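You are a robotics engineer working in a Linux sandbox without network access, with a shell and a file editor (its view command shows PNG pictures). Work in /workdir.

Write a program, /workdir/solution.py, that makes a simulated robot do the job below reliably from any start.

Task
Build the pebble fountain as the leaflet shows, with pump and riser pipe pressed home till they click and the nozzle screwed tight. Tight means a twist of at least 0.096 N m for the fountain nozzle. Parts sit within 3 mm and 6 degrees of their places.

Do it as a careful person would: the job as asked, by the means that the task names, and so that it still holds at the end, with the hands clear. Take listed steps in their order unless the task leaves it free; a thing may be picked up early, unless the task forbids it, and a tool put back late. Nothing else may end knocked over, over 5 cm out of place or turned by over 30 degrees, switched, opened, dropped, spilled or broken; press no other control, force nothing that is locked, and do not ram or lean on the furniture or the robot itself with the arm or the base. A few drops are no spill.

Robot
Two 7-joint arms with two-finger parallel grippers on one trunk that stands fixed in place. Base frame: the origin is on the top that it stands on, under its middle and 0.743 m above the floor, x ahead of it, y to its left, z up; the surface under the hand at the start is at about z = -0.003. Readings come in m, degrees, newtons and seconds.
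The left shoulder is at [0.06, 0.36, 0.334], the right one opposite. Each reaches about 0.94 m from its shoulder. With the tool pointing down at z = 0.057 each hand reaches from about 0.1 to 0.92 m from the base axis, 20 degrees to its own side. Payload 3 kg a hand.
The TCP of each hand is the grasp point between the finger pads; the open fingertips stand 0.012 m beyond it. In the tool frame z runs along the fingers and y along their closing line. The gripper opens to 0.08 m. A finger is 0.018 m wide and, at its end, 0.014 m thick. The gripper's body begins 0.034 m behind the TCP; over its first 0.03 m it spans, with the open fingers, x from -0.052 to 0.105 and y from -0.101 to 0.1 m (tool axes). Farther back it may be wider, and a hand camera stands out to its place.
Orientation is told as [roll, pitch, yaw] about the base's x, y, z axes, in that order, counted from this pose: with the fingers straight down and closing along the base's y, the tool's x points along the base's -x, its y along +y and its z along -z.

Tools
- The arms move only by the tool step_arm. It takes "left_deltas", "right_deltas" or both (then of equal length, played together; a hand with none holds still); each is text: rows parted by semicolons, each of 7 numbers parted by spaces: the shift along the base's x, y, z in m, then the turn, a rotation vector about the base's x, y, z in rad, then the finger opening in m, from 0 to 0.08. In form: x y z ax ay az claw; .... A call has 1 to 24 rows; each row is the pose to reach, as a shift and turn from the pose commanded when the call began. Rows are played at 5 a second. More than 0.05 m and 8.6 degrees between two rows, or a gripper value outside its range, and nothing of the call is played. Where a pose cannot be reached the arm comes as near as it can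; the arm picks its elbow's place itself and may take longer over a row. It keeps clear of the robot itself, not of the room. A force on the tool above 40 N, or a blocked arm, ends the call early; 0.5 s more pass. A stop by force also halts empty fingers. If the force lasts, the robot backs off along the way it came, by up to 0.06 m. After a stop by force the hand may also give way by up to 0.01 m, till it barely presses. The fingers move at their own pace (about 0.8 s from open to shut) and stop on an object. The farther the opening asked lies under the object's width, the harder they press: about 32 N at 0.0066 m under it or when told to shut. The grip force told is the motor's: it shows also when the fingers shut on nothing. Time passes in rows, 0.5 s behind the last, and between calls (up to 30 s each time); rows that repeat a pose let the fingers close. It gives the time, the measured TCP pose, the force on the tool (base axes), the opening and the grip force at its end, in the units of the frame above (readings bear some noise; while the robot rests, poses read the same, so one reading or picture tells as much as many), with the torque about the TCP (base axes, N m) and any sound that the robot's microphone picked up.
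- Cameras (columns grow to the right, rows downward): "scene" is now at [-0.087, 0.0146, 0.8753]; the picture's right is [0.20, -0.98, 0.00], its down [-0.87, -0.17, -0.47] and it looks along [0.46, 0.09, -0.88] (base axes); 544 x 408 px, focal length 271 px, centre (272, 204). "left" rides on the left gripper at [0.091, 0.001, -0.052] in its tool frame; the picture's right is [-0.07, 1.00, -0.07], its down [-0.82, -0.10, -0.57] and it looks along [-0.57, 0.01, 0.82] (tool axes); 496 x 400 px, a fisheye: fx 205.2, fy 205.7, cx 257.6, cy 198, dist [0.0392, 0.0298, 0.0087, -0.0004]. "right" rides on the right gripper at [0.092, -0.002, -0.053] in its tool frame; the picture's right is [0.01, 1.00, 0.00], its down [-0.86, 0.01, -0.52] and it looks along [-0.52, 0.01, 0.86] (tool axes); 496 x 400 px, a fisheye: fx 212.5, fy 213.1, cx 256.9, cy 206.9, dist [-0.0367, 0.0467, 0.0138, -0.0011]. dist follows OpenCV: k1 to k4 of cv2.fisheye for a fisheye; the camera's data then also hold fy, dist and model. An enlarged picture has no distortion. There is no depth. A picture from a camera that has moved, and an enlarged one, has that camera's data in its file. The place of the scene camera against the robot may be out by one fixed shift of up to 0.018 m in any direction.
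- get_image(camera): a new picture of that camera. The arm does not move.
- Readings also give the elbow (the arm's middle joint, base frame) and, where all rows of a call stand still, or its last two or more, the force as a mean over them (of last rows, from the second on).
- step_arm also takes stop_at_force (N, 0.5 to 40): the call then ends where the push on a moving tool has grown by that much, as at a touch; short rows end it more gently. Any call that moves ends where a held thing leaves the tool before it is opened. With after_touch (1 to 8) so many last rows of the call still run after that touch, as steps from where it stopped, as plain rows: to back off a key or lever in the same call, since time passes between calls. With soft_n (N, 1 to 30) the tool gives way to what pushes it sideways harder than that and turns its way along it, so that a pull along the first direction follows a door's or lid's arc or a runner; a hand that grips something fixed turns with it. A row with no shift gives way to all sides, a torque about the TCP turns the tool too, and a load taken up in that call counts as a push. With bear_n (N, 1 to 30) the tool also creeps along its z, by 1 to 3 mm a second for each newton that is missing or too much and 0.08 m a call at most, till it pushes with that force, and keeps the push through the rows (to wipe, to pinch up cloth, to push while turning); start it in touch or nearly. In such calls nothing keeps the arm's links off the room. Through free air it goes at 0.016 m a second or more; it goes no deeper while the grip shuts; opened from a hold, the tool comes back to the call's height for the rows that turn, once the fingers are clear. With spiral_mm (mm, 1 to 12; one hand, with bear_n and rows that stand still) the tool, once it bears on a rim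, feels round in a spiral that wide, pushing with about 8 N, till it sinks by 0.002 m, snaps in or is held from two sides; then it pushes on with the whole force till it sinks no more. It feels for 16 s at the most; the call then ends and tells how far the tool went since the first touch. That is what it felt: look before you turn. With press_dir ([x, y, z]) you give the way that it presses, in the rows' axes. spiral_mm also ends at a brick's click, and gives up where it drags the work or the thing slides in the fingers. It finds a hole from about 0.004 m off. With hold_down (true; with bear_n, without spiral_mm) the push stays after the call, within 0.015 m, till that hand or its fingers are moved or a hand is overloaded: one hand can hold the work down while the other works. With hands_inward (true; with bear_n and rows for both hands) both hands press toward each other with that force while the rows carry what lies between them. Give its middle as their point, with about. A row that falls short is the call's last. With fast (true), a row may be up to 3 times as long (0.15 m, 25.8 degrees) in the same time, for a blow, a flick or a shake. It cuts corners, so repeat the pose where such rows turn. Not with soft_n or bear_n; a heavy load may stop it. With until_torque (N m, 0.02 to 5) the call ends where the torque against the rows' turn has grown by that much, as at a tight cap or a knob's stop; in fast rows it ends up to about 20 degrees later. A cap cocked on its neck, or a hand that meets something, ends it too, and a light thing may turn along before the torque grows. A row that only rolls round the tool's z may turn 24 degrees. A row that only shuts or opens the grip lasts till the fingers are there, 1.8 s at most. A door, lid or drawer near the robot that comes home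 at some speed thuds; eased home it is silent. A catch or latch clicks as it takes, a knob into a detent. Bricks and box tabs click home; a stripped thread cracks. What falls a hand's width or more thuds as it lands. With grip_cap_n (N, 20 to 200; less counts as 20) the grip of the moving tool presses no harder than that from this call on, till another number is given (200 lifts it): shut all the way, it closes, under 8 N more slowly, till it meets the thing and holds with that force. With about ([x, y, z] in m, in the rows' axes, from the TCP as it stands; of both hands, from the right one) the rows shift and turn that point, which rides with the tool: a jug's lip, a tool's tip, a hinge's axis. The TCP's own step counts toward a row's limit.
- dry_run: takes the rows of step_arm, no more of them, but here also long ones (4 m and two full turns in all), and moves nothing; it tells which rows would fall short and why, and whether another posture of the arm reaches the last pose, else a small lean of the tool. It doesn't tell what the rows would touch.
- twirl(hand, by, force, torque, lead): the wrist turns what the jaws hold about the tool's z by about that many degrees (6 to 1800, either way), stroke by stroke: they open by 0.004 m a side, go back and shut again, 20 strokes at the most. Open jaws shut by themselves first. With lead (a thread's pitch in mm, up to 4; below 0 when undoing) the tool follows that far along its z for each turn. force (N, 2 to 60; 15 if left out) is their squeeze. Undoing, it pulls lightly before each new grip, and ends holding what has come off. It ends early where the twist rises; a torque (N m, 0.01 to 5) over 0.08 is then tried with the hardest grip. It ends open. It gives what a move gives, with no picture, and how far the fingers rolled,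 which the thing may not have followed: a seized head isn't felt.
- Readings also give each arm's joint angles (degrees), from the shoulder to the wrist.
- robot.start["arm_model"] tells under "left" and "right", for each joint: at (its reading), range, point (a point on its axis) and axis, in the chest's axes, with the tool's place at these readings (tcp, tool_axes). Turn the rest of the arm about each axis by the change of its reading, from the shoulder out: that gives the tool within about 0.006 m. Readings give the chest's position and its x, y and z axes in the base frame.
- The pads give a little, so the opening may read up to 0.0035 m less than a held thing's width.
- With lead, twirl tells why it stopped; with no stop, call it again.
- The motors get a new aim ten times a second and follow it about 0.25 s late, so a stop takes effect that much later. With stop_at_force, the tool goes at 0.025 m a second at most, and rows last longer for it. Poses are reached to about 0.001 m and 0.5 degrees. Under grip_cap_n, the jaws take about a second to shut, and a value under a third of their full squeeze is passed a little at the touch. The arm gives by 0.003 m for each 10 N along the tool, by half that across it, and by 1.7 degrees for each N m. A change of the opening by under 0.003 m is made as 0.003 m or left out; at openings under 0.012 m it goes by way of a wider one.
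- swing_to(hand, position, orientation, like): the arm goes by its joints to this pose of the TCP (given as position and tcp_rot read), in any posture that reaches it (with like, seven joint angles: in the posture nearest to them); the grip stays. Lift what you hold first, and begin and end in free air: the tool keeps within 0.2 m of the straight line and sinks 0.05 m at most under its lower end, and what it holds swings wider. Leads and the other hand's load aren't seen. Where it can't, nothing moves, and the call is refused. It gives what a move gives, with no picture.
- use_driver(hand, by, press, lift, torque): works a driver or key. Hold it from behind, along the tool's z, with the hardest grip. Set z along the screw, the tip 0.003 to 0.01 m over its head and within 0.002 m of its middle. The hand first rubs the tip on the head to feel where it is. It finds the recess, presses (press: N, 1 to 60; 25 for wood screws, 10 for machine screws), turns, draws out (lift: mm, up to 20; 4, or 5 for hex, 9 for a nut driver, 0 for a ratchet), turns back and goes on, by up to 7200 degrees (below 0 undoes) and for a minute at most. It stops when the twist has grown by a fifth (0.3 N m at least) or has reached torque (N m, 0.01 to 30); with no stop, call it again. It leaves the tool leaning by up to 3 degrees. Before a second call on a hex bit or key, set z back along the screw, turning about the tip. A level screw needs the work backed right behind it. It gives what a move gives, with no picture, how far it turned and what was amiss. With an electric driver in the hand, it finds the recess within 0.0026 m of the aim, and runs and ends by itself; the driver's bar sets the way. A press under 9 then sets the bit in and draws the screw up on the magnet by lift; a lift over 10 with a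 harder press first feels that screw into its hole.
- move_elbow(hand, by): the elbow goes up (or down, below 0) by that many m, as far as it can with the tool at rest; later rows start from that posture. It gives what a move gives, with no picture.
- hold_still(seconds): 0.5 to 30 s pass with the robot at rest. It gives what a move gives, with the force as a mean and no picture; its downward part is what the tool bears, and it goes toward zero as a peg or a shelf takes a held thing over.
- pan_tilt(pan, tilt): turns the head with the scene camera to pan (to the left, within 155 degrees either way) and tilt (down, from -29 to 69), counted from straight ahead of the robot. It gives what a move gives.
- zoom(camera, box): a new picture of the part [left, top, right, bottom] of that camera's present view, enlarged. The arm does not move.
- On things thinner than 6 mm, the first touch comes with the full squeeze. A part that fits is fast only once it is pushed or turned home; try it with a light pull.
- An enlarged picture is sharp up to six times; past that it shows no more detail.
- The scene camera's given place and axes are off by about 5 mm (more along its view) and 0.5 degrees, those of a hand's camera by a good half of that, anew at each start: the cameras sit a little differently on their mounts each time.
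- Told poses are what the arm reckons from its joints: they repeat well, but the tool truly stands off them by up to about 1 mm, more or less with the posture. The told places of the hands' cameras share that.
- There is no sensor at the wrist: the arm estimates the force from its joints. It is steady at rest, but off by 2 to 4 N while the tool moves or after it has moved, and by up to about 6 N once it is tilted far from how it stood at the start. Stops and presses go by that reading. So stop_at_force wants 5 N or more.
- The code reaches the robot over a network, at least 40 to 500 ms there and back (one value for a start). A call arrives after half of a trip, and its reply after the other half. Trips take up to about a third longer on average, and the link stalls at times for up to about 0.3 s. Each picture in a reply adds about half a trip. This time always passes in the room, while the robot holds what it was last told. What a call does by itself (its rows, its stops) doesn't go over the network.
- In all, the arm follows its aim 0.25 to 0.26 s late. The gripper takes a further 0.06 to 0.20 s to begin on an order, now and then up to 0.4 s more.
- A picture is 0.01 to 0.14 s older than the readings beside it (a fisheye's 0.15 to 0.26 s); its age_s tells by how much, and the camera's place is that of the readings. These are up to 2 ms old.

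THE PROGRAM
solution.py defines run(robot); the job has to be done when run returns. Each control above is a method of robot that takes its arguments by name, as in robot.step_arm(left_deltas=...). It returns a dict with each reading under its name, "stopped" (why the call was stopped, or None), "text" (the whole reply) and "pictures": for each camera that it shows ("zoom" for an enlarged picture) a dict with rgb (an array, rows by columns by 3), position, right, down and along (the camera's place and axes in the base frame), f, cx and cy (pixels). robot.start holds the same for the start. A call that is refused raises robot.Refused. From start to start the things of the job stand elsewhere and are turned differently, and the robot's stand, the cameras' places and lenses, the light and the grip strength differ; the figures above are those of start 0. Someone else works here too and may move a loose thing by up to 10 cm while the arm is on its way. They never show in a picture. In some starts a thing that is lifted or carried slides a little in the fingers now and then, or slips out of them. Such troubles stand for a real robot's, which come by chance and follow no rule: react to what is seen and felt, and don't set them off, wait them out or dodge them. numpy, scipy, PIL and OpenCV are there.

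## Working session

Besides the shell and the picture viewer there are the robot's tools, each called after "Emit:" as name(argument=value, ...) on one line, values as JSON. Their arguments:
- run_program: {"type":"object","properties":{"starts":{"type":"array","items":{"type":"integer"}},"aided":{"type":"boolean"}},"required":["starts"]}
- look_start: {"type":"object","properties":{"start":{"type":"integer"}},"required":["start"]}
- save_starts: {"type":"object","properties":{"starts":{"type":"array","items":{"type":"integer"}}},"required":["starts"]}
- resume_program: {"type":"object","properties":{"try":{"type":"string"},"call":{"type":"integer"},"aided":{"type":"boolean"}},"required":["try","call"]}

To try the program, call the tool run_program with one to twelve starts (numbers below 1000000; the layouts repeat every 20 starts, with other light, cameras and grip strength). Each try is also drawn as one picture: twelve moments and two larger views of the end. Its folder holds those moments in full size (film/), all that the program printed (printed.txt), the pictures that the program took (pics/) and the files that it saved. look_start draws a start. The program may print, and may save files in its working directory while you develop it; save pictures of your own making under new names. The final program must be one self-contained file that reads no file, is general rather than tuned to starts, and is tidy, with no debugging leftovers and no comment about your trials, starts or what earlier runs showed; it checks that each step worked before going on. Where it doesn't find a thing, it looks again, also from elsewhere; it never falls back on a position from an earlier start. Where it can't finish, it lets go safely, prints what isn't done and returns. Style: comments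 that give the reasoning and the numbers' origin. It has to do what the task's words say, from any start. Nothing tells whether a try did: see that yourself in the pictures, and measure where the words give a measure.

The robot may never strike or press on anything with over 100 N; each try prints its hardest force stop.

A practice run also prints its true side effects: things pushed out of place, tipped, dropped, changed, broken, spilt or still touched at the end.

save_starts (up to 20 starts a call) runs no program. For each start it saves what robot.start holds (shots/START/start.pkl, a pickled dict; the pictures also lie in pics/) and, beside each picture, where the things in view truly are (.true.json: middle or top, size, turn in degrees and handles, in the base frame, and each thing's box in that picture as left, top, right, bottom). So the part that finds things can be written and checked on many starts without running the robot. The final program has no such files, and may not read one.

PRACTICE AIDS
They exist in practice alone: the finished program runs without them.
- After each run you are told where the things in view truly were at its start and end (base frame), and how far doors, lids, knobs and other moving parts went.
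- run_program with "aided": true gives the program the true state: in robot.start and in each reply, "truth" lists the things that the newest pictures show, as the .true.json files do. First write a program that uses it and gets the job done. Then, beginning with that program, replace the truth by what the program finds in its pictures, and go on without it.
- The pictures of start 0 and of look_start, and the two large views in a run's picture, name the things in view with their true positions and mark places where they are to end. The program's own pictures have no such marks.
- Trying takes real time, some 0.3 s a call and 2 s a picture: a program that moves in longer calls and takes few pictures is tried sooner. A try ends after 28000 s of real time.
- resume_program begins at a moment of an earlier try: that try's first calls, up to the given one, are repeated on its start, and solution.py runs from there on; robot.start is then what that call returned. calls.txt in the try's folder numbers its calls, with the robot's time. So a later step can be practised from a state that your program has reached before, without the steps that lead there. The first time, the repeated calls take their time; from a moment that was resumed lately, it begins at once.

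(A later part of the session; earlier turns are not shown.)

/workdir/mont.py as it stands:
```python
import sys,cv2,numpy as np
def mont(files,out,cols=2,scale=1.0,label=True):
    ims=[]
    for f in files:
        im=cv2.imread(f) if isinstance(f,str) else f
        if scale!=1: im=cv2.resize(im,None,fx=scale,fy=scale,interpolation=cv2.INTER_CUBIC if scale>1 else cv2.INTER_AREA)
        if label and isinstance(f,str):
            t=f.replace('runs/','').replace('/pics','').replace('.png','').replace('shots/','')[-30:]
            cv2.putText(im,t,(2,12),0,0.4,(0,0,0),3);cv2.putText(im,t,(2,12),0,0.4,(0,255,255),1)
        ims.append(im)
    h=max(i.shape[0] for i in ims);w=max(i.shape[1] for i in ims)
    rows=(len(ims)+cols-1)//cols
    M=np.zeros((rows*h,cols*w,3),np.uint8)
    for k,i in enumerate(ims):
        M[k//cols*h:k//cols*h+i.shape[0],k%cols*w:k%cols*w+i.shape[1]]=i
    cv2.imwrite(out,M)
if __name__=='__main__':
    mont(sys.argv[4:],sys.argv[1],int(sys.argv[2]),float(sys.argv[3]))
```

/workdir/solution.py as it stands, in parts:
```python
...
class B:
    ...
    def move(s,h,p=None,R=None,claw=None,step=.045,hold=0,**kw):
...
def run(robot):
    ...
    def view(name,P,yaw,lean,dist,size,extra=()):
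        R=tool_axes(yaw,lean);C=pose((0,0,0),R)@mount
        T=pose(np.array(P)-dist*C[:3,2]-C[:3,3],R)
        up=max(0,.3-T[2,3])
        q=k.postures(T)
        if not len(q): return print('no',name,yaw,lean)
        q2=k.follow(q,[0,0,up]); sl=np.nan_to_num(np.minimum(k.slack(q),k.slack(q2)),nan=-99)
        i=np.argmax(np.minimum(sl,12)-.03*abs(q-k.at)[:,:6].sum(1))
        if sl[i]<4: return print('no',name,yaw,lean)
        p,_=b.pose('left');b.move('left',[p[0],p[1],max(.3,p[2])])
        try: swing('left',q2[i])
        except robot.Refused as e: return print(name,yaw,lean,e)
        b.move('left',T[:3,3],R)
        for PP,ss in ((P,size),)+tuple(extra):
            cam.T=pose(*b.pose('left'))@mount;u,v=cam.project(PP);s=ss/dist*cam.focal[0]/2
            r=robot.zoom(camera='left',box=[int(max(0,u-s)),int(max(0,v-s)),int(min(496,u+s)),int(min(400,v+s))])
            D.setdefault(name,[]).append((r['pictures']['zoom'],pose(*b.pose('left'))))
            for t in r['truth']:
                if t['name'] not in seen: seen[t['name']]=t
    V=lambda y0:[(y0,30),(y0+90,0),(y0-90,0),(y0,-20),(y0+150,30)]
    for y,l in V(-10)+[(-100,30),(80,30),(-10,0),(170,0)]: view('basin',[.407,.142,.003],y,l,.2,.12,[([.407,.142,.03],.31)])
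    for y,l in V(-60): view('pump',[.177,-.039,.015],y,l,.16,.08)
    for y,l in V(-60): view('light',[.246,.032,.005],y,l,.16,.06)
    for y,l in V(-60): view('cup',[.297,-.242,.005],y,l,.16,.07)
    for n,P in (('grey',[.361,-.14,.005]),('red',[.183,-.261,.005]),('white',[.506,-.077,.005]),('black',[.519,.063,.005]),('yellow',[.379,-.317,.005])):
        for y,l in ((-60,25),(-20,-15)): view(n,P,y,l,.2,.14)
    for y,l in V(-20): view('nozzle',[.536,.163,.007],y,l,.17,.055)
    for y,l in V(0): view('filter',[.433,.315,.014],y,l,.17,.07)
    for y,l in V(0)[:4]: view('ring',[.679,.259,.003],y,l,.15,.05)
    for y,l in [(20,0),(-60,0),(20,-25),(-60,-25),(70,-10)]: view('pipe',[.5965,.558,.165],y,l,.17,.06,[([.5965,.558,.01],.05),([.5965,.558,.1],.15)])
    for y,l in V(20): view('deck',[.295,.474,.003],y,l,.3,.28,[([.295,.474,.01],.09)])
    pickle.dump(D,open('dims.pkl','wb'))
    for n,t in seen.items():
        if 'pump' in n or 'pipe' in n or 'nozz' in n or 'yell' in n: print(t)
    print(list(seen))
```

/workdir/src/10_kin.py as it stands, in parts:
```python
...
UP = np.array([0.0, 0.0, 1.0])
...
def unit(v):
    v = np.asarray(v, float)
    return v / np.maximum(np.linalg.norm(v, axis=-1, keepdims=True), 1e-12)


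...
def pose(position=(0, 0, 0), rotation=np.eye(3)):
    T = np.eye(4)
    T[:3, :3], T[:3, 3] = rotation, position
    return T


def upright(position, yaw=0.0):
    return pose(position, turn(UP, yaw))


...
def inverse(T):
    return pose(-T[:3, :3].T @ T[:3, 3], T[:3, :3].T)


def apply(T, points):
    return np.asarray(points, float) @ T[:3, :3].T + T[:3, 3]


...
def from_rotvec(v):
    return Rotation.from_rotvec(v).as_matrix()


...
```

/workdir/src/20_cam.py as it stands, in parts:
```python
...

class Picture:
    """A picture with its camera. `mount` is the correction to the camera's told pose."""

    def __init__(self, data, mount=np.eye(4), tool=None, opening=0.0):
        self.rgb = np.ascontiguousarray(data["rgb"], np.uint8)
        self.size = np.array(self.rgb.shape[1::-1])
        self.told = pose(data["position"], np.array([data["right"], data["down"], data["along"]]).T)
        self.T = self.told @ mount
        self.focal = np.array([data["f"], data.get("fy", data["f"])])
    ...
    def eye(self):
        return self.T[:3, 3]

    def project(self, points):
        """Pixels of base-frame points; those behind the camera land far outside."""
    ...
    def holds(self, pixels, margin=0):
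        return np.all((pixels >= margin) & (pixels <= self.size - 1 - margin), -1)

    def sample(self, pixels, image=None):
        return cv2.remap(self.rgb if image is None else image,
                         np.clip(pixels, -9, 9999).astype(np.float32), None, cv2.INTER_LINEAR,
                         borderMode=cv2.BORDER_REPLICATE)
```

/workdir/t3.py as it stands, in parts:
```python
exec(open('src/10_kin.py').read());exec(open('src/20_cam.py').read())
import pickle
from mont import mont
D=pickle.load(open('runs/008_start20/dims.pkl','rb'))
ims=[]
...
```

View /workdir/tmp/a.png

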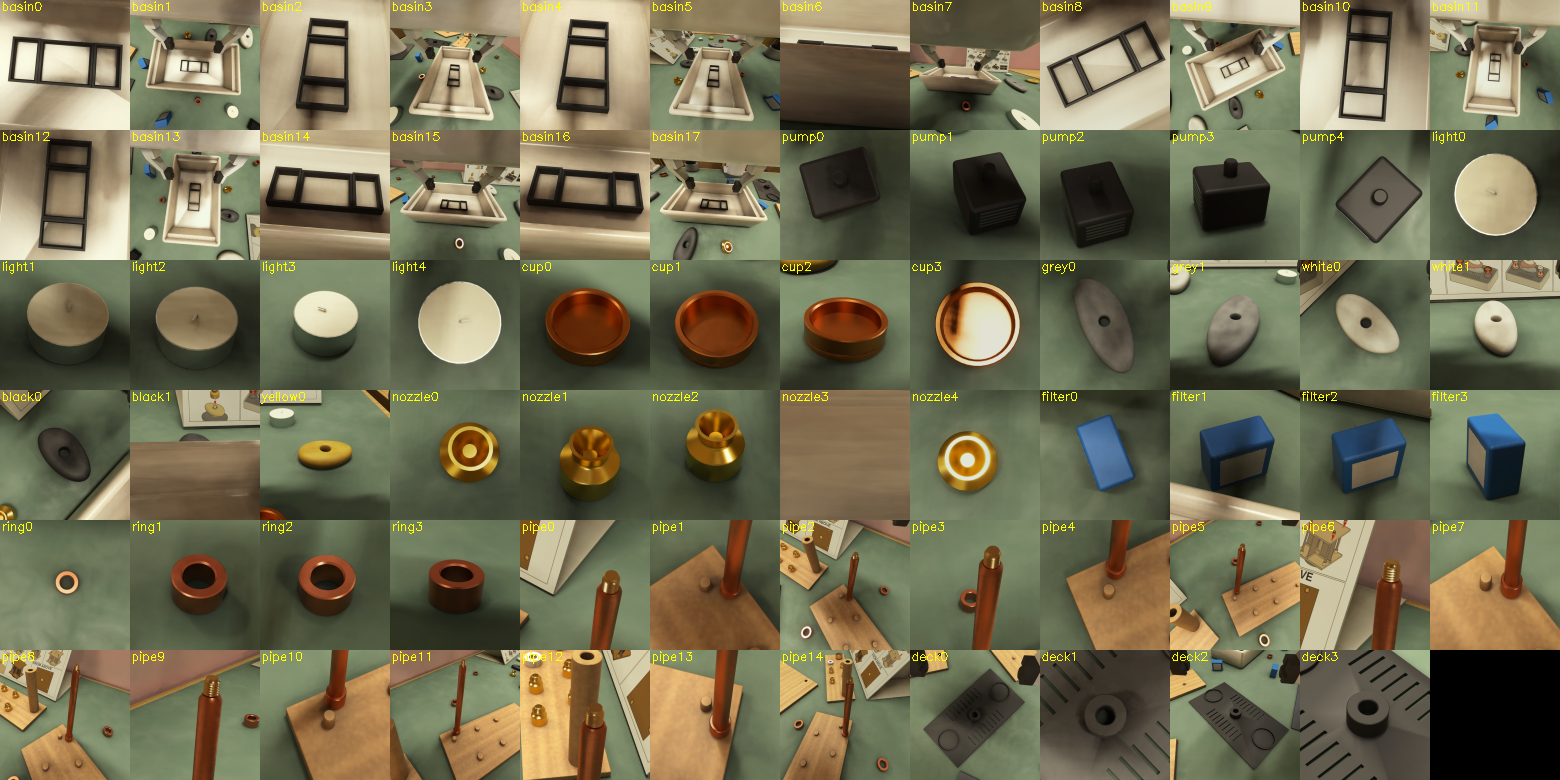

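```bash
cd /workdir
cat >> src/20_cam.py <<'E'

    def features(self, blur=1.0):
        """Log colour, so that shade only adds a constant: lightness, redness, yellowness."""
        smooth = cv2.GaussianBlur(self.rgb.astype(np.float32), (0, 0), blur)
        return cv2.transform(np.log(smooth + DARK_LEVEL), OPPONENT)
E
python3 - <<'E'
s=open('src/20_cam.py').read()
s=s.replace('''class Picture:''','''DARK_LEVEL = 12.0  # grey levels added before the logarithm, to keep down the grain in the dark
# Hue counts double against lightness: an edge in hue is never a shadow's.
OPPONENT = np.array([[1 / 3, 1 / 3, 1 / 3], [1.5, -1.5, 0], [0.5, 0.5, -1]], np.float32)


class Picture:''',1)
open('src/20_cam.py','w').write(s)
E
cat > src/30_fit.py <<'E'


# ---------------------------------------------------------------- edge models

def circle(radius, z, n=48, x=0.0, squash=1.0):
    a = np.arange(n) * 2 * np.pi / n
    return np.c_[x + radius * np.cos(a), squash * radius * np.sin(a), np.full(n, float(z))]


def rectangle(hx, hy, z, x=0.0):
    return np.array([[x + hx, hy, z], [x - hx, hy, z], [x - hx, -hy, z], [x + hx, -hy, z]], float)


def lathe(*profile):
    return np.concatenate([circle(r, z) for r, z in profile])


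def rounded_box(hx, hy, height, radius):
    ball = np.concatenate([circle(radius * np.cos(a), radius * np.sin(a), 12)
                           for a in np.radians(np.arange(-90, 91, 30))])
    corners = np.r_[rectangle(hx - radius, hy - radius, radius),
                    rectangle(hx - radius, hy - radius, height - radius)]
    return (corners[:, None] + ball).reshape(-1, 3)


def along_loop(corners, n):
    """n even points on a closed polygon, with its directions there."""
    sides = np.roll(corners, -1, 0) - corners
    ends = np.cumsum(np.linalg.norm(sides, axis=1))
    at = (np.arange(n) + 0.5) * ends[-1] / n
    i = np.searchsorted(ends, at)
    directions = unit(sides[i])
    return corners[i] + sides[i] - directions * (ends[i] - at)[:, None], directions


def outline(cloud, n=64):
    """The silhouette of a convex cloud, as a function of the eye's place."""
    def edges(eye):
        view = unit(cloud.mean(0) - eye)
        side = unit(np.cross(view, [0.6, 0.8, 0] if abs(view[2]) > 0.5 else UP))
        c = (cloud - eye) @ np.array([side, np.cross(view, side), view]).T
        hull = cv2.convexHull(np.float32(1000 * c[:, :2] / c[:, 2:]), returnPoints=False)
        return along_loop(cloud[hull[:, 0]], n)
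    return edges


def rim(corners, n=32, side=0):
    """A level edge: all of it, or only where its outside (1) or inside (-1) faces the eye."""
    points, directions = along_loop(corners, n)

    def edges(eye):
        keep = side * np.sum(np.cross(directions, UP) * (eye - points), 1) >= 0
        return points[keep], directions[keep]
    return edges


def model_edges(shape, T, scale, picture):
    """Points and directions, in the base frame, of a shape (a list of edges in mm) at pose T."""
    size = scale / 1000
    found = [edges(apply(inverse(T), picture.eye) / size) for edges in shape]
    points, directions = (np.concatenate(x) for x in zip(*found))
    return apply(T, points * size), directions @ T[:3, :3].T


def edge_pixels(picture, points, directions):
    pixels = picture.project(points)
    tangents = unit(picture.project(points + 1e-4 * directions) - pixels)
    return pixels, tangents[..., ::-1] * [1, -1]


def pixels_per_mm(picture, point):
    view = unit(point - picture.eye)
    across = np.cross(view, picture.T[:3, :2].T)
    steps = picture.project(point + 0.001 * unit(across)) - picture.project(point)
    return np.linalg.norm(steps, axis=1).mean()


def seek_edges(picture, features, pixels, normals, reach):
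    """Along each normal, the offset (px) and contrast of the best edge within about `reach` px."""
    steps = np.arange(-int(2 * reach) - 2, int(2 * reach) + 3.0)
    line = pixels[:, None] + steps[:, None] * normals[:, None]
    tangents = (normals[:, ::-1] * [1, -1])[:, None]
    profile = sum(picture.sample(line + k * tangents, features) for k in (-2, 0, 2)) / 3
    slope = np.linalg.norm(profile[:, 2:] - profile[:, :-2], axis=2)
    before, here, after = slope[:, :-2], slope[:, 1:-1], slope[:, 2:]
    steps = steps[2:-2]
    worth = here * (here >= before) * (here >= after)
    pick = np.arange(len(pixels)), np.argmax(np.sqrt(worth) * np.exp(-0.5 * (steps / reach) ** 2), 1)
    bend = np.maximum(2 * here[pick] - before[pick] - after[pick], 1e-6)
    return steps[pick[1]] + np.clip((after[pick] - before[pick]) / (2 * bend), -1, 1), worth[pick]
E
cat > dims.py <<'E'
exec(open('src/10_kin.py').read());exec(open('src/20_cam.py').read());exec(open('src/30_fit.py').read())
import pickle,sys
from mont import mont
np.set_printoptions(suppress=True,precision=2,linewidth=200)
D=pickle.load(open('runs/008_start20/dims.pkl','rb'))
def M(m): return pose(np.array(m[:3])/1000,from_rotvec(np.radians(m[3:])))
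def measure(items,mount,freemount=False,reaches=(3,2,1.5,1,.6,.4,.3,.3)):
    # items: dict(name, idx, build, p=[x,y,z,yaw,dims...], sig)
    sizes=[len(i['p']) for i in items]
    x=np.concatenate([mount]+[i['p'] for i in items]).astype(float);x0=x.copy()
    sig=np.concatenate([[3,3,3,.4,.4,.4] if freemount else [1e-4]*6]+[i.get('sig',[5,5,5,10]+[2]*(len(i['p'])-4)) for i in items])
    pics=[[Picture(D[i['name']][j][0]) for j in i['idx']] for i in items]
    F=[[p.features(1.2) for p in ps] for ps in pics]
    def geo(x):
        out=[];o=6
        for it,ps,n in zip(items,pics,sizes):
            p=x[o:o+n];o+=n;sh=it['build'](*p[4:]);T=upright(p[:3]/1000,p[3])
            for pic in ps:
                pic.T=pic.told@M(x[:6]);out.append((pic,T)+edge_pixels(pic,*model_edges(sh,T,1,pic)))
        return out
    FF=sum(F,[])
    for reach in reaches:
        obs=[]
        for (pic,T,px,nm),f in zip(geo(x),FF):
            k=pixels_per_mm(pic,T[:3,3]);ok=pic.holds(px,5);px,nm=px[ok],nm[ok]
            off,c=seek_edges(pic,f,px,nm,max(1.5,reach*k));obs.append((px+off[:,None]*nm,nm,c/(c+.05),k))
        def res(x):
            r=[]
            for (pic,T,px,nm),(o,on,w,k) in zip(geo(x),obs):
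                j=cKDTree(np.c_[px,nm*20]).query(np.c_[o,on*20])[1];r.append(np.sum((o-px[j])*nm[j],1)*w/max(k*reach*.3,.4))
            return np.concatenate(r+[(x-x0)/sig])
        for it in range(3):
            r=res(x);fr=np.where(sig>1e-3)[0];J=np.array([np.clip((res(x+.002*np.eye(len(x))[i])-r)/.002,-300,300) for i in fr]).T
            w=1/(1+r*r);w[-len(x):]=1;w[:-len(x)][abs(J[:-len(x)]).max(1)>=100]=0
            x[fr]-=np.linalg.solve(J.T@(J*w[:,None]),J.T@(w*r))
    o=6
    for it,n in zip(items,sizes): it['p']=x[o:o+n];o+=n;print(it['name'],it['p'])
    ims=[]
    for pic,T,px,nm in geo(x):
        im=(255*(pic.rgb[:,:,::-1]/255.)**.6).astype(np.uint8)
        for u in px:
            if pic.holds(u): cv2.circle(im,tuple((u*16).round().astype(int)),20,(255,0,255),-1,cv2.LINE_AA,4)
        ims.append(im[::-1,::-1].copy())
    return x[:6],ims
def rect(name,j,mount,c,z,half,res):
    p=Picture(D[name][j][0],M(mount));a=np.arange(-half,half+res/2,res);X,Y=np.meshgrid(a,a)
    im=p.sample(p.project(apply(upright(np.r_[c[:2],0]/1000,c[2]),np.stack([X,-Y,0*X+z],-1)/1000)))
    return (255*(im[:,:,::-1]/255.)**.6).astype(np.uint8)
E
cat > t4.py <<'E'
exec(open('dims.py').read())
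light=dict(name='light',idx=range(5),build=lambda r:[rim(circle(r,0),64)],p=[246,32,11,0,18.5])
m,ims=measure([light],np.zeros(6),True,(5,4,3,2,1.5,1,.6,.4,.3));print(m)
filt=dict(name='filter',idx=range(4),build=lambda a,b,c,r:[outline(rounded_box(a,b,c,r))],p=[433,315,-3,-65,9.5,17.5,33,1.5])
pump=dict(name='pump',idx=range(5),build=lambda a,b,c,r:[outline(rounded_box(a,b,c,r))],p=[178,-38,-3,52,22,18,30,2])
_,i2=measure([filt,pump],m,False,(5,4,3,2,1.5,1))
m,ims=measure([light,filt,pump],m,True);print(m)
pickle.dump(m,open('tmp/m20.pkl','wb'))
ims.append(rect('basin',0,m,[407,142,-100],10,60,.25))
mont(ims,'tmp/a.png',5,.6)
E
time python3 t4.py
```

```text
light [246.82  32.3   12.43  -5.02  18.47]
[ 1.89  0.83  2.32  0.1  -0.15  0.15]
filter [432.39 315.7   -1.27 -65.15   9.5   17.39  31.39   2.08]
pump [184.64 -41.98  -2.59  50.79  21.19  17.36  29.09   2.92]
light [246.8   32.29  12.37  -5.74  18.52]
filter [432.46 315.58  -1.41 -65.33   9.49  17.38  31.95   2.81]
pump [184.63 -42.07  -2.51  50.33  21.26  17.39  28.98   2.88]
[ 3.62  0.7   2.03  0.06 -0.78  0.54]
real	0m4.471s
user	0m4.556s
sys	0m0.096s
```

View /workdir/tmp/a.png

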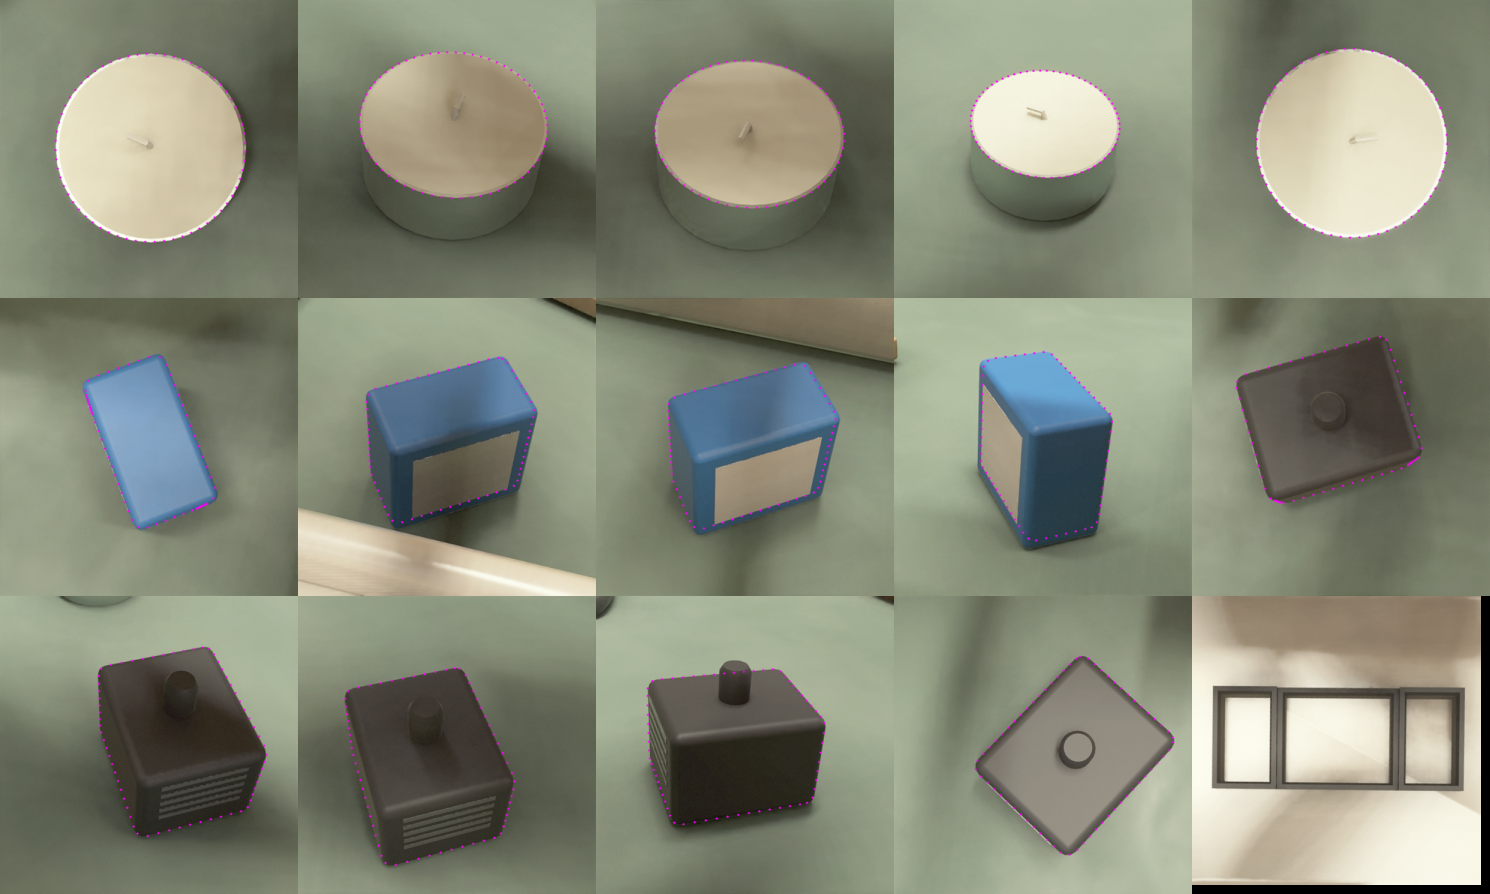

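```bash
cd /workdir; python3 - <<'E'
s=open('solution.py').read()
s=s.replace("b.move('left',T[:3,3],R)\n","b.move('left',T[:3,3],R,hold=4)\n")
s=s.replace("for y,l in V(0)[:4]: view('ring',[.679,.259,.003],y,l,.15,.05)","for y,l in [(-60,25),(-60,-20),(0,0),(-100,0)]: view('ring',[.287,.141,.003],y,l,.17,.05)\n    for y,l,d in [(-10,30,.35),(-100,30,.35),(-100,0,.35),(-10,10,.3)]: view('basin',[.407,.142,.003],y,l,d,.12,[([.407,.142,.03],.31)])")
s=s.replace("[.177,-.039,.015]","[.1846,-.042,.015]").replace("for y,l in V(20): view('deck'","for y,l in V(20)+[(-150,-20),(-120,0),(170,-10)]: view('deck'")
open('solution.py','w').write(s)
E
```

```text
(no output)
```

Emit:
run_program(starts=[20], aided=true)

```text
start 20: the program ran to its end; ended at 558 s after 258 calls; force stops 0; side effects: none; picture: runs/009_start20/film.png
truly, at the start (base frame, m): fountain basin middle [0.407, 0.142, 0.028], turned -100.0 degrees; filter cartridge middle [0.433, 0.315, 0.014], turned -65.0 degrees; filter cartridge middle [0.247, 0.255, 0.014], turned 7.0 degrees; fountain deck middle [0.295, 0.474, 0.007], turned -22.0 degrees; candle cup middle [0.118, -0.174, 0.004], turned -132.0 degrees; tea light middle [0.478, -0.278, 0.005], turned -15.0 degrees; candle cup middle [0.297, -0.242, 0.004], turned 72.0 degrees; tea light middle [0.246, 0.032, 0.005], turned 12.0 degrees; grey pebble middle [0.361, -0.14, 0.006], turned 149.0 degrees; spacer ring middle [0.495, 0.598, 0.003], turned -51.0 degrees; red pebble middle [0.183, -0.261, 0.006], turned -8.0 degrees; spacer ring middle [0.652, 0.47, 0.003], turned 73.0 degrees; white pebble middle [0.506, -0.077, 0.006], turned 171.0 degrees; spacer ring middle [0.679, 0.259, 0.003], turned 88.0 degrees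; black pebble middle [0.519, 0.063, 0.006], turned -14.0 degrees; spacer ring middle [0.287, 0.141, 0.003], turned -160.0 degrees
truly, at the end (base frame, m): fountain basin middle [0.407, 0.142, 0.028], turned -100.0 degrees; filter cartridge middle [0.433, 0.315, 0.014], turned -65.0 degrees; filter cartridge middle [0.247, 0.255, 0.014], turned 7.0 degrees; fountain deck middle [0.295, 0.474, 0.007], turned -22.0 degrees; candle cup middle [0.118, -0.174, 0.004], turned -132.0 degrees; tea light middle [0.478, -0.278, 0.005], turned -15.0 degrees; candle cup middle [0.297, -0.242, 0.004], turned 72.0 degrees; tea light middle [0.246, 0.032, 0.005], turned 12.0 degrees; grey pebble middle [0.361, -0.14, 0.006], turned 149.0 degrees; spacer ring middle [0.495, 0.598, 0.003], turned -51.0 degrees; red pebble middle [0.183, -0.261, 0.006], turned -8.0 degrees; spacer ring middle [0.652, 0.47, 0.003], turned 73.0 degrees; white pebble middle [0.506, -0.077, 0.006], turned 171.0 degrees; spacer ring middle [0.679, 0.259, 0.003], turned 88.0 degrees; black pebble middle [0.519, 0.063, 0.006], turned -14.0 degrees; spacer ring middle [0.287, 0.141, 0.003], turned -160.0 degrees
no cup -60 30
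red -60 25 it found no way there; nothing moved
red -20 -15 it found no way there; nothing moved
no yellow -60 25
no filter 150 30
no ring -60 -20
no deck 110 0
no deck 20 -20
no deck 170 30
['fountain basin', 'filter cartridge', 'fountain deck', 'candle cup', 'tea light', 'grey pebble', 'spacer ring', 'red pebble', 'white pebble', 'black pebble']
```

```bash
cd /workdir; sed -i 's/008_start20/009_start20/' dims.py; cat > t4.py <<'E'
exec(open('dims.py').read())
print({k:len(v) for k,v in D.items()})
def frame(a,b,w,h,c,e,f,w2,h2):
    sh=[]
    for x,hx,hy,hh,n in((0,a,b,h,40),(c,e,f,h2,28),(-c,e,f,h2,28)):
        sh+=[rim(rectangle(hx,hy,0,x),n,-1),rim(rectangle(hx,hy,hh,x),n,1)]
    return sh+[rim(rectangle(c+e+w2,b+w,0),64,1),rim(rectangle(c+e+w2,b+w,h),64,-1)]
light=dict(name='light',idx=range(5),build=lambda r:[rim(circle(r,0),64)],p=[246.8,32.3,12.4,0,18.5])
basin=dict(name='basin',idx=[i for i in range(0,len(D['basin']),2) if i!=6],build=frame,p=[407,142,2,-100,22,18,2.7,8,38.5,10.5,18.5,2.7,8])
m,ims=measure([basin],[1.89,.83,2.32,.1,-.15,.15],True,(2,1.5,1,.6,.4,.3,.2));print(m)
filt=dict(name='filter',idx=range(4),build=lambda a,b,c,r:[outline(rounded_box(a,b,c,r))],p=[432.5,315.5,-3,-65,9.5,17.5,33,2])
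pump=dict(name='pump',idx=range(5),build=lambda a,b,c,r:[outline(rounded_box(a,b,c,r))],p=[184.6,-42,-3,50,21.3,17.4,29,2.8])
m2,i2=measure([light,filt,pump],m,True,(1,.6,.4,.3));print(m2)
m2,i2=measure([light,filt,pump],m,False,(1,.6,.4,.3))
pickle.dump(m,open('tmp/m20.pkl','wb'))
mont([ims[0],ims[1],ims[6],ims[-1],i2[8],i2[9]],'tmp/a.png',3,1)
E
time python3 t4.py
```

```text
{'basin': 26, 'pump': 5, 'light': 5, 'cup': 4, 'grey': 2, 'white': 2, 'black': 2, 'yellow': 1, 'nozzle': 5, 'filter': 4, 'ring': 3, 'pipe': 15, 'deck': 10}
basin [406.88 142.02   6.38 -99.94  21.84  18.01   2.68   6.38  37.97   9.92  17.93   3.37   4.33]
[ 0.73  1.02  3.    0.21  0.24 -0.06]
light [246.85  32.19  12.29  -4.1   18.48]
filter [432.34 315.71  -3.22 -64.74   9.59  17.38  33.07   1.91]
pump [184.69 -42.1   -2.74  50.84  21.25  17.35  28.95   2.78]
[ 1.94  1.45  2.21  0.34 -0.17  0.03]
light [246.92  32.1   12.23  -4.93  18.4 ]
filter [432.32 315.66  -3.29 -64.58   9.55  17.34  33.01   1.99]
pump [184.69 -42.12  -2.68  50.99  21.13  17.28  28.69   2.68]
real	0m5.773s
user	0m5.654s
sys	0m0.173s
```

View /workdir/tmp/a.png

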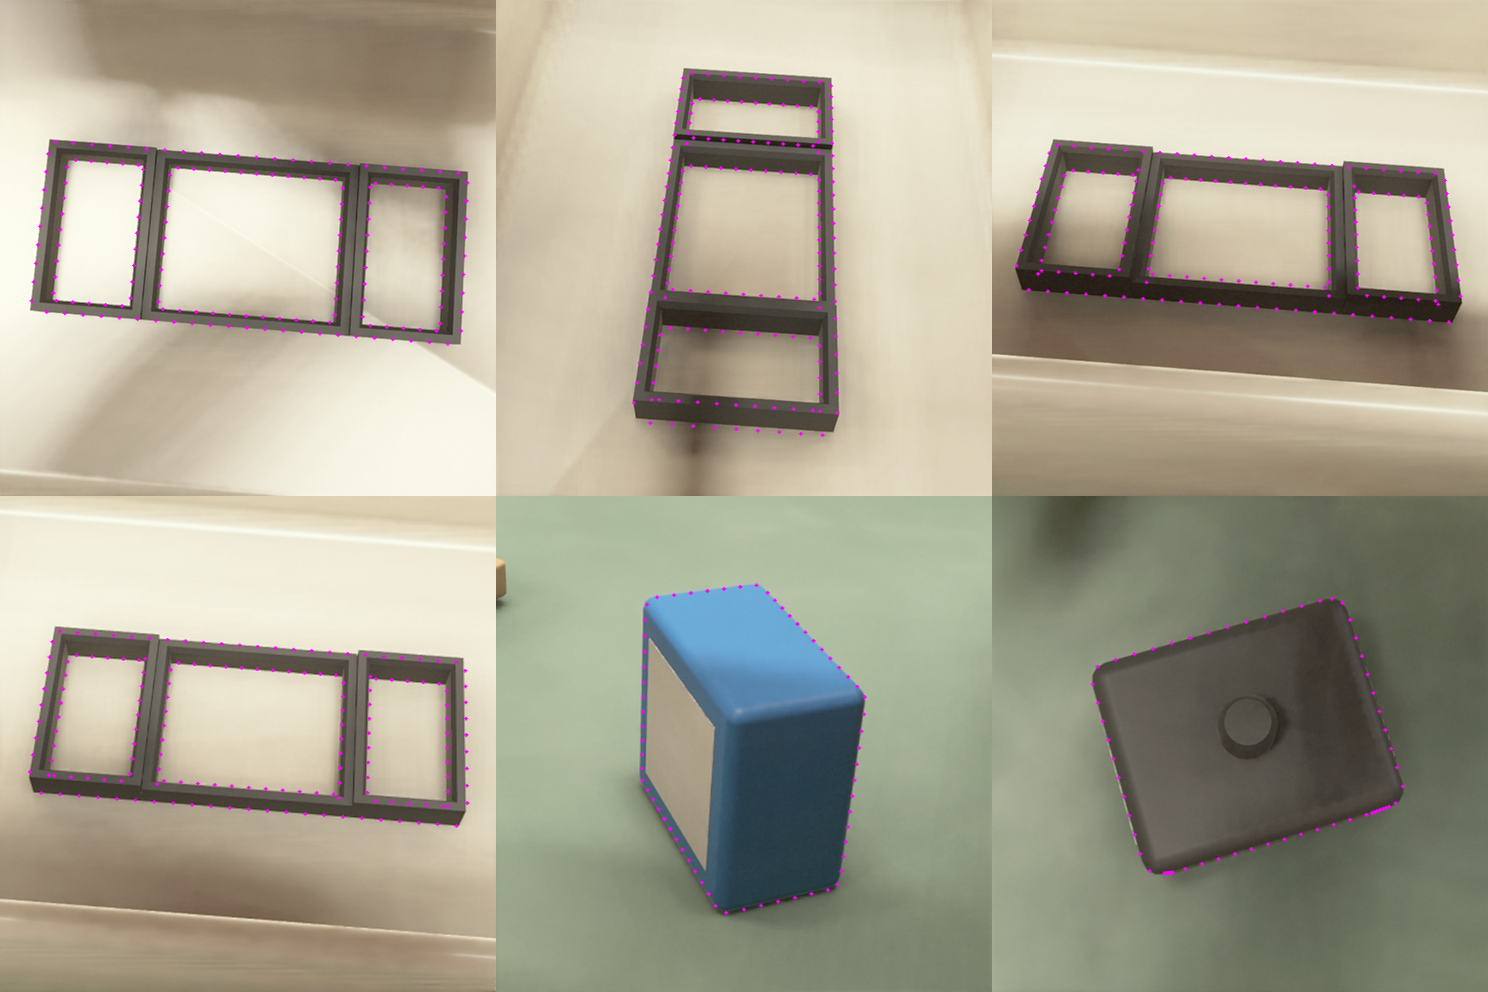

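```bash
cd /workdir; python3 - <<'E'
s=open('src/20_cam.py').read()
a=s.index('    def features')
s=s[:a]+'''    def smooth(self, blur=1.0):
        return cv2.GaussianBlur(self.rgb.astype(np.float32), (0, 0), blur)
'''
open('src/20_cam.py','w').write(s)
s=open('src/30_fit.py').read()
s=s.replace('''def along_loop(corners, n):
    """n even points on a closed polygon, with its directions there."""
    sides = np.roll(corners, -1, 0) - corners
    ends = np.cumsum(np.linalg.norm(sides, axis=1))
    at = (np.arange(n) + 0.5) * ends[-1] / n
    i = np.searchsorted(ends, at)
    directions = unit(sides[i])
    return corners[i] + sides[i] - directions * (ends[i] - at)[:, None], directions
''','''def along_loop(corners, n, view=np.zeros(3)):
    """n points on a closed polygon, evenly spaced as seen along `view`, with its directions there."""
    sides = np.roll(corners, -1, 0) - corners
    lengths = np.linalg.norm(sides - np.outer(sides @ view, view), axis=1)
    ends = np.cumsum(lengths)
    at = (np.arange(n) + 0.5) * ends[-1] / n
    i = np.searchsorted(ends, at)
    return corners[i] + sides[i] * (1 - (ends[i] - at) / lengths[i])[:, None], unit(sides[i])
''').replace("cloud[hull[:, 0]], n)","cloud[hull[:, 0]], n, view)")
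s=s.replace('''    slope = np.linalg.norm(profile[:, 2:] - profile[:, :-2], axis=2)
''','''    slope = np.linalg.norm((profile[:, 2:] - profile[:, :-2]) @ OPPONENT.T, axis=2)
''').replace("worth = here * (here >= before) * (here >= after)","worth = here * (here >= before) * (here >= after) / (profile[:, 2:-2].mean(2) + DARK_LEVEL)").replace("features","image")
open('src/30_fit.py','w').write(s)
E
sed -i 's/p.features(1.2)/p.smooth(1.0)/' dims.py
cat > t4.py <<'E'
exec(open('dims.py').read())
m=pickle.load(open('tmp/m20.pkl','rb'))
def only(e,f):
    def g(eye):
        p,d=e(eye);k=f(p);return p[k],d[k]
    return g
def frame(a,b,w,h,c,e,f,w2,h2):
    sh=[]
    for x,hx,hy,hh,n,ww in((0,a,b,h,32,w),(c,e,f,h2,24,w2),(-c,e,f,h2,24,w2)):
        sh+=[rim(rectangle(hx,hy,0,x),n,-1),rim(rectangle(hx,hy,hh,x),n,1)]
        sh+=[only(r,lambda p:(abs(p[:,1])>20)|(abs(p[:,0])>45)) for r in(rim(rectangle(hx+ww,hy+ww,0,x),n,1),rim(rectangle(hx+ww,hy+ww,hh,x),n,-1))]
    return sh
light=dict(name='light',idx=range(5),build=lambda r:[rim(circle(r,0),64)],p=[246.8,32.3,12.4,0,18.5])
basin=dict(name='basin',idx=[i for i in range(0,len(D['basin']),2) if i!=6],build=frame,p=[407,142,6.3,-100,21.8,18,2.5,6.2,37.8,10.2,18,2.5,8.2])
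m,ims=measure([basin],m,True,(1,.6,.4,.3,.2));print(m)
filt=dict(name='filter',idx=range(4),build=lambda a,b,c,r:[outline(rounded_box(a,b,c,r))],p=[432.5,315.5,-3,-65,9.5,17.5,33,2])
pump=dict(name='pump',idx=range(5),build=lambda a,b,c,r:[outline(rounded_box(a,b,c,r))],p=[184.6,-42,-3,50,21.3,17.4,29,2.8])
m,i2=measure([basin,light,filt,pump],m,True,(.6,.4,.3));print(m)
pickle.dump(m,open('tmp/m20.pkl','wb'))
sp=dict(name='pump',idx=range(5),build=lambda r,r2,h:[rim(circle(r2,0)),outline(lathe((r,-h),(r,-1),(r2,0)))],p=[184.7,-42.1,36,0,3.9,3,9.7])
_,i3=measure([sp],m,False,(.6,.4,.3))
cup=dict(name='cup',idx=range(4),build=lambda r,h,ri,f:[outline(lathe((r-.5,0),(r,.5),(r,h-.5),(r-.5,h))),rim(circle(ri,h),32,1),rim(circle(ri,f),32,-1)],p=[297,-242,-3,0,22.5,12.6,19.3,3])
ring=dict(name='ring',idx=range(3),build=lambda r,h,ri:[outline(lathe((r-.5,0),(r,.5),(r,h-.5),(r-.5,h))),rim(circle(ri,h-.3),32)],p=[287,141,-3,0,10.6,11.6,6.3])
noz=dict(name='nozzle',idx=[0,1,2,4],build=lambda r,h,rt,ht:[outline(lathe((r,0),(r,h))),rim(circle(rt,ht))],p=[535,161,-3,0,12.5,12,9.5,26])
_,i4=measure([cup,ring,noz],m,False,(2,1.5,1,.6,.4,.3))
deck=dict(name='deck',idx=range(0,10,2),build=lambda a,b,h:[outline(np.r_[rectangle(a,b,0),rectangle(a,b,h)],100)],p=[295,474,-3,-22,117,64,3.9])
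boss=dict(name='deck',idx=range(1,10,2),build=lambda r,ri:[rim(circle(r,0)),rim(circle(ri,0))],p=[295,474,16.5,-22,13,6.3])
seat=dict(name='deck',idx=range(0,10,2),build=lambda x,r,ri,h:[e for s in(x,-x) for e in (rim(circle(r,h,x=s),32,1),rim(circle(ri,h,x=s),32,-1))],p=[295,474,-3,-22,85,25.5,23.5,7.5],sig=[5,5,1e-4,5,5,5,5,5])
_,i5=measure([deck,boss,seat],m,False,(2,1.5,1,.6,.4,.3))
tip=dict(name='pipe',idx=range(0,15,3),build=lambda r,R,h:[outline(lathe((r,-h+3),(r,-1),(r-.8,0))),outline(lathe((R,-h-40),(R,-h-1.5),(R-1.2,-h)))],p=[596.5,556,163,0,3.9,5.8,10])
foot=dict(name='pipe',idx=range(1,15,3),build=lambda r,h:[outline(lathe((r,0),(r,h)))],p=[596.5,556,7,0,7.7,12])
_,i6=measure([tip,foot],m,False,(5,4,3,2,1.5,1,.6,.4,.3))
mont([ims[1],i3[3],i4[0],i4[5],i4[8],i4[9],i5[1],i5[6],i5[11],i6[0],i6[2],i6[7]],'tmp/a.png',4,.8)
E
time python3 t4.py
```

```text
basin [406.88 142.03   6.37 -99.91  21.69  17.86   2.95   5.72  37.64  10.19  17.84   2.91   8.48]
[ 0.78  1.07  2.79  0.21  0.23 -0.07]
basin [406.87 142.04   6.41 -99.82  21.74  17.9    2.95   5.73  37.73  10.21  17.88   2.9    8.55]
light [246.88  32.18  12.3   -2.78  18.43]
filter [432.34 315.7   -3.03 -64.48   9.61  17.4   32.87   1.87]
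pump [184.7  -42.1   -2.68  51.12  21.26  17.42  28.89   2.76]
[ 0.87  1.13  2.26  0.23  0.21 -0.17]
pump [184.68 -42.1   36.01   0.52   4.29   3.41   9.77]
cup [ 297.6  -241.7    -3.62    2.98   22.55   13.58   19.26    4.58]
ring [286.88 141.85  -2.89  -5.    10.62  11.37   6.23]
nozzle [535.6  159.29  -3.14  -2.92  10.87  17.24   8.65  25.14]
deck [294.17 473.39  -2.49 -22.17 117.5   64.23   3.1 ]
deck [294.28 473.31  15.79 -21.86  14.34   6.54]
deck [294.18 473.41  -3.   -22.29  87.63  25.14  24.4    4.14]
pipe [596.71 555.89 162.97   6.32   0.38   2.55   5.62]
pipe [596.51 553.3    5.2   -7.03   8.32  13.09]
real	0m13.054s
user	0m13.935s
sys	0m0.124s
```

View /workdir/tmp/a.png

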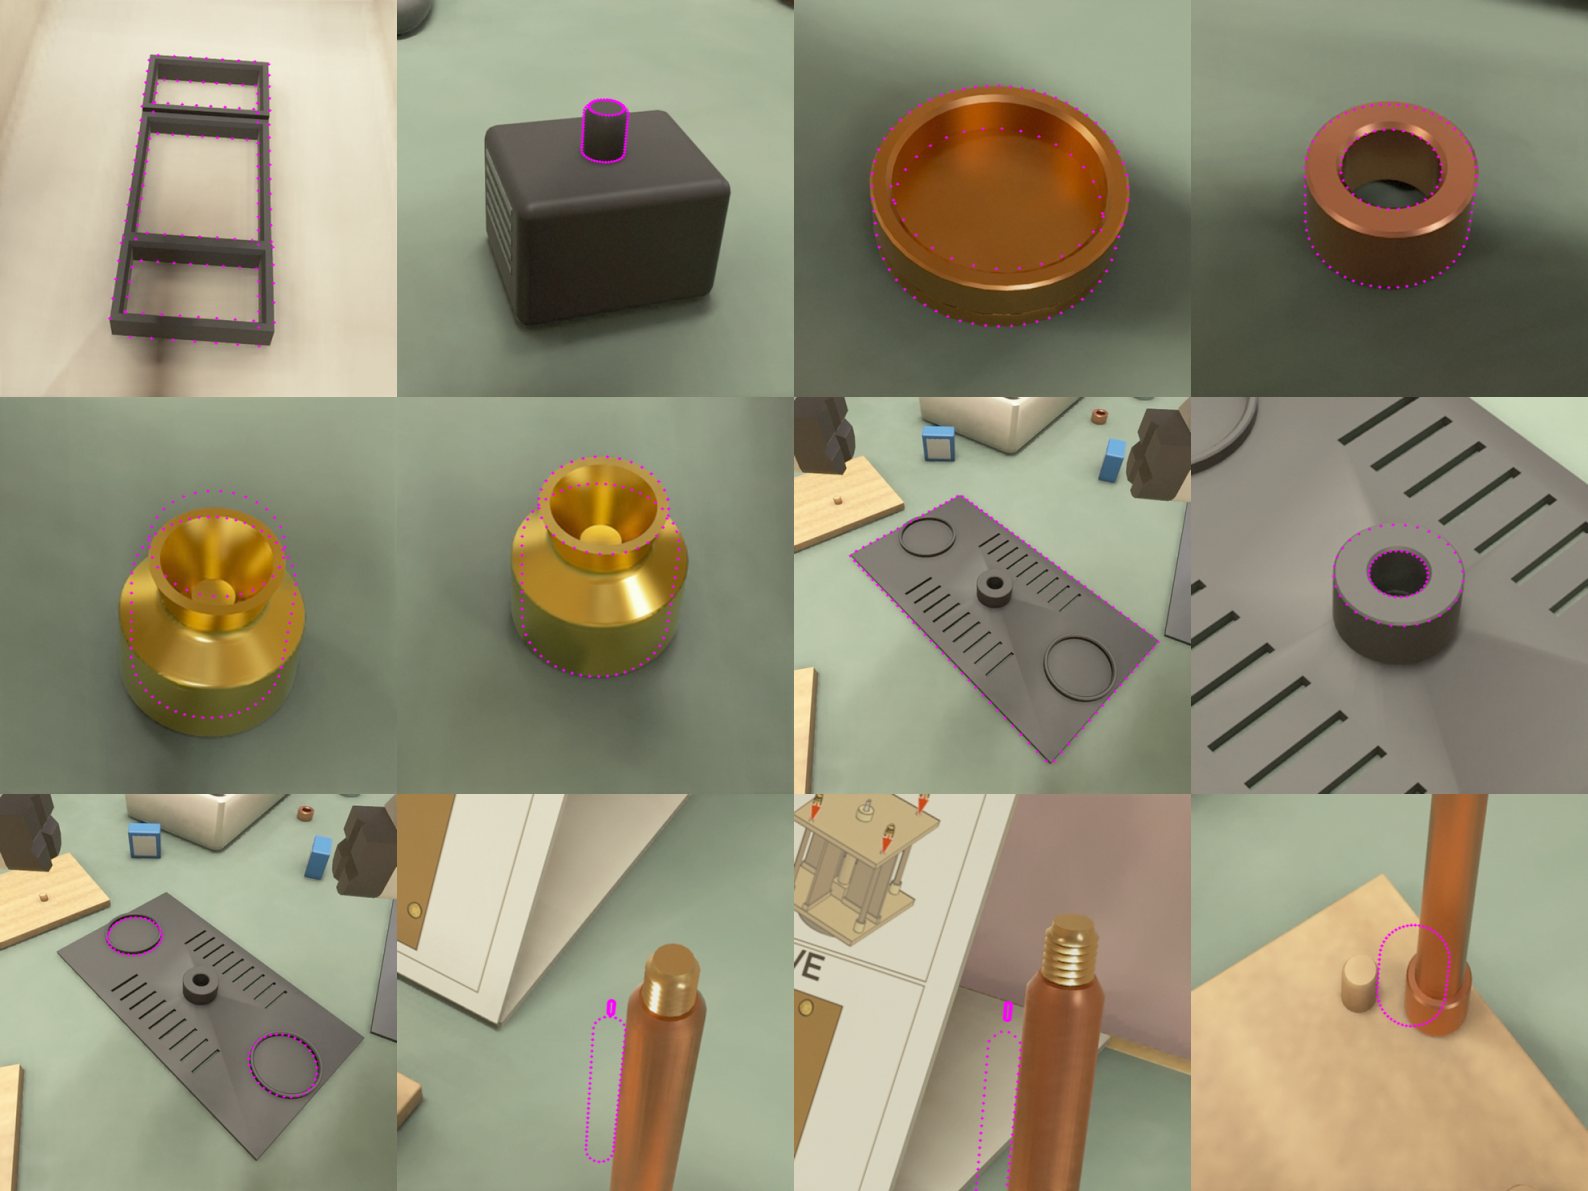

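```bash
cd /workdir; cat > t4.py <<'E'
exec(open('dims.py').read())
m=pickle.load(open('tmp/m20.pkl','rb'))
def tri(name,obs):
    A=np.zeros((3,3));b=np.zeros(3)
    for j,u,v in obs:
        p=Picture(D[name][j][0],M(m));uv=495-np.array([u%397,v%397])/.8
        d=p.T[:3,:3]@unit(np.r_[(uv-p.centre)/p.focal,1]);N=np.eye(3)-np.outer(d,d);A+=N;b+=N@p.eye
    return np.linalg.solve(A,b)*1000
P=tri('pipe',[(0,672,956),(6,1072,923)]);N=tri('nozzle',[(1,217,561),(2,605,505)]);print(P,N)
noz=dict(name='nozzle',idx=[0,1,2,4],build=lambda r,h,rt,ht,ri:[outline(lathe((r-.5,0),(r,.5),(r,h))),rim(circle(rt,ht)),rim(circle(ri,ht))],p=[N[0],N[1],-3,0,12.6,13.5,8.6,N[2]+3,7.2])
tip=dict(name='pipe',idx=range(0,15,3),build=lambda r,R,h,r2:[outline(lathe((r,-8),(r,-1),(r2,0))),outline(lathe((R,-60),(R,-h-2),(R-1.2,-h)))],p=[*P,0,3.9,5.8,9.7,3.1])
foot=dict(name='pipe',idx=range(1,15,3),build=lambda r,h:[outline(lathe((r,0),(r,h)))],p=[P[0],P[1],6.5,0,7.7,12])
_,i6=measure([noz,tip,foot],m,False,(1.5,1,.6,.4,.3))
def peb(a,b,h,n):
    t=np.arange(48)*2*np.pi/48;c,s=np.cos(t),np.sin(t);base=np.c_[a*np.sign(c)*abs(c)**(2/n),b*np.sign(s)*abs(s)**(2/n)]
    return np.concatenate([np.c_[base*np.cos(e)**.6,np.full(48,h/2+h/2*np.sin(e))] for e in np.radians(np.arange(-75,76,15))])
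PB=[('grey',361,-140,149,58,25.5,17.4),('white',506,-77,171,43.5,23,16.4),('black',519,63,-14,36.5,21,16.4),('yellow',379,-317,85,31,19.5,15.5)]
its=[dict(name=n,idx=[0,1] if n in('grey','white') else [0],build=lambda a,b,h,e,r,hz:[outline(peb(a,b,h,e)),rim(circle(r,hz))],p=[x,y,-3,w,a,b,h,2,6.6,h],sig=[3,3,1e-4,5,2,2,1e-4,1,1,1]) for n,x,y,w,a,b,h in PB]
_,i7=measure(its,m,False,(1.5,1,.6))
bs=dict(name='basin',idx=[1,3,5,9,11,13,15,17,19,21,23,25],build=lambda a,b,h,r:[outline(rounded_box(a,b,h,r),120)],p=[406.9,142,-3,-99.9,125.5,72.5,62,4])
_,i8=measure([bs],m,False,(2,1.5,1,.6))
ims=[i6[1],i6[4],i6[6],i6[11],i7[0],i7[1],i7[2],i7[5],i8[8],i8[10],rect('basin',21,m,[406.87,142.04,-99.85],58.9,150,.6),rect('deck',0,m,[294.2,473.4,-22.2],3,125,.5)]
mont(ims,'tmp/a.png',4,.8)
E
time python3 t4.py
```

```text
[597.17 547.55 178.21] [535.08 157.84  19.97]
nozzle [535.11 157.8   -3.43   1.81  12.44  13.11   8.79  23.69   7.24]
pipe [595.72 546.86 179.08  -1.37   3.77   5.8    9.15   3.12]
pipe [595.65 546.48   6.17  -3.18   7.63  11.71]
grey [ 362.87 -140.12   -3.    149.1    60.13   25.94   17.4     1.95    6.48   17.65]
white [505.79 -77.46  -3.   171.03  44.61  24.56  16.4    1.87   6.28  16.27]
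black [519.79  63.13  -3.   -16.19  38.25  22.29  16.4    1.86   6.14  17.64]
yellow [ 380.78 -316.55   -3.     86.94   31.29   21.78   15.5     2.37    6.53   14.11]
basin [406.94 142.06   0.61 -99.83 125.98  72.8   58.82   4.22]
real	0m3.932s
user	0m4.035s
sys	0m0.099s
```

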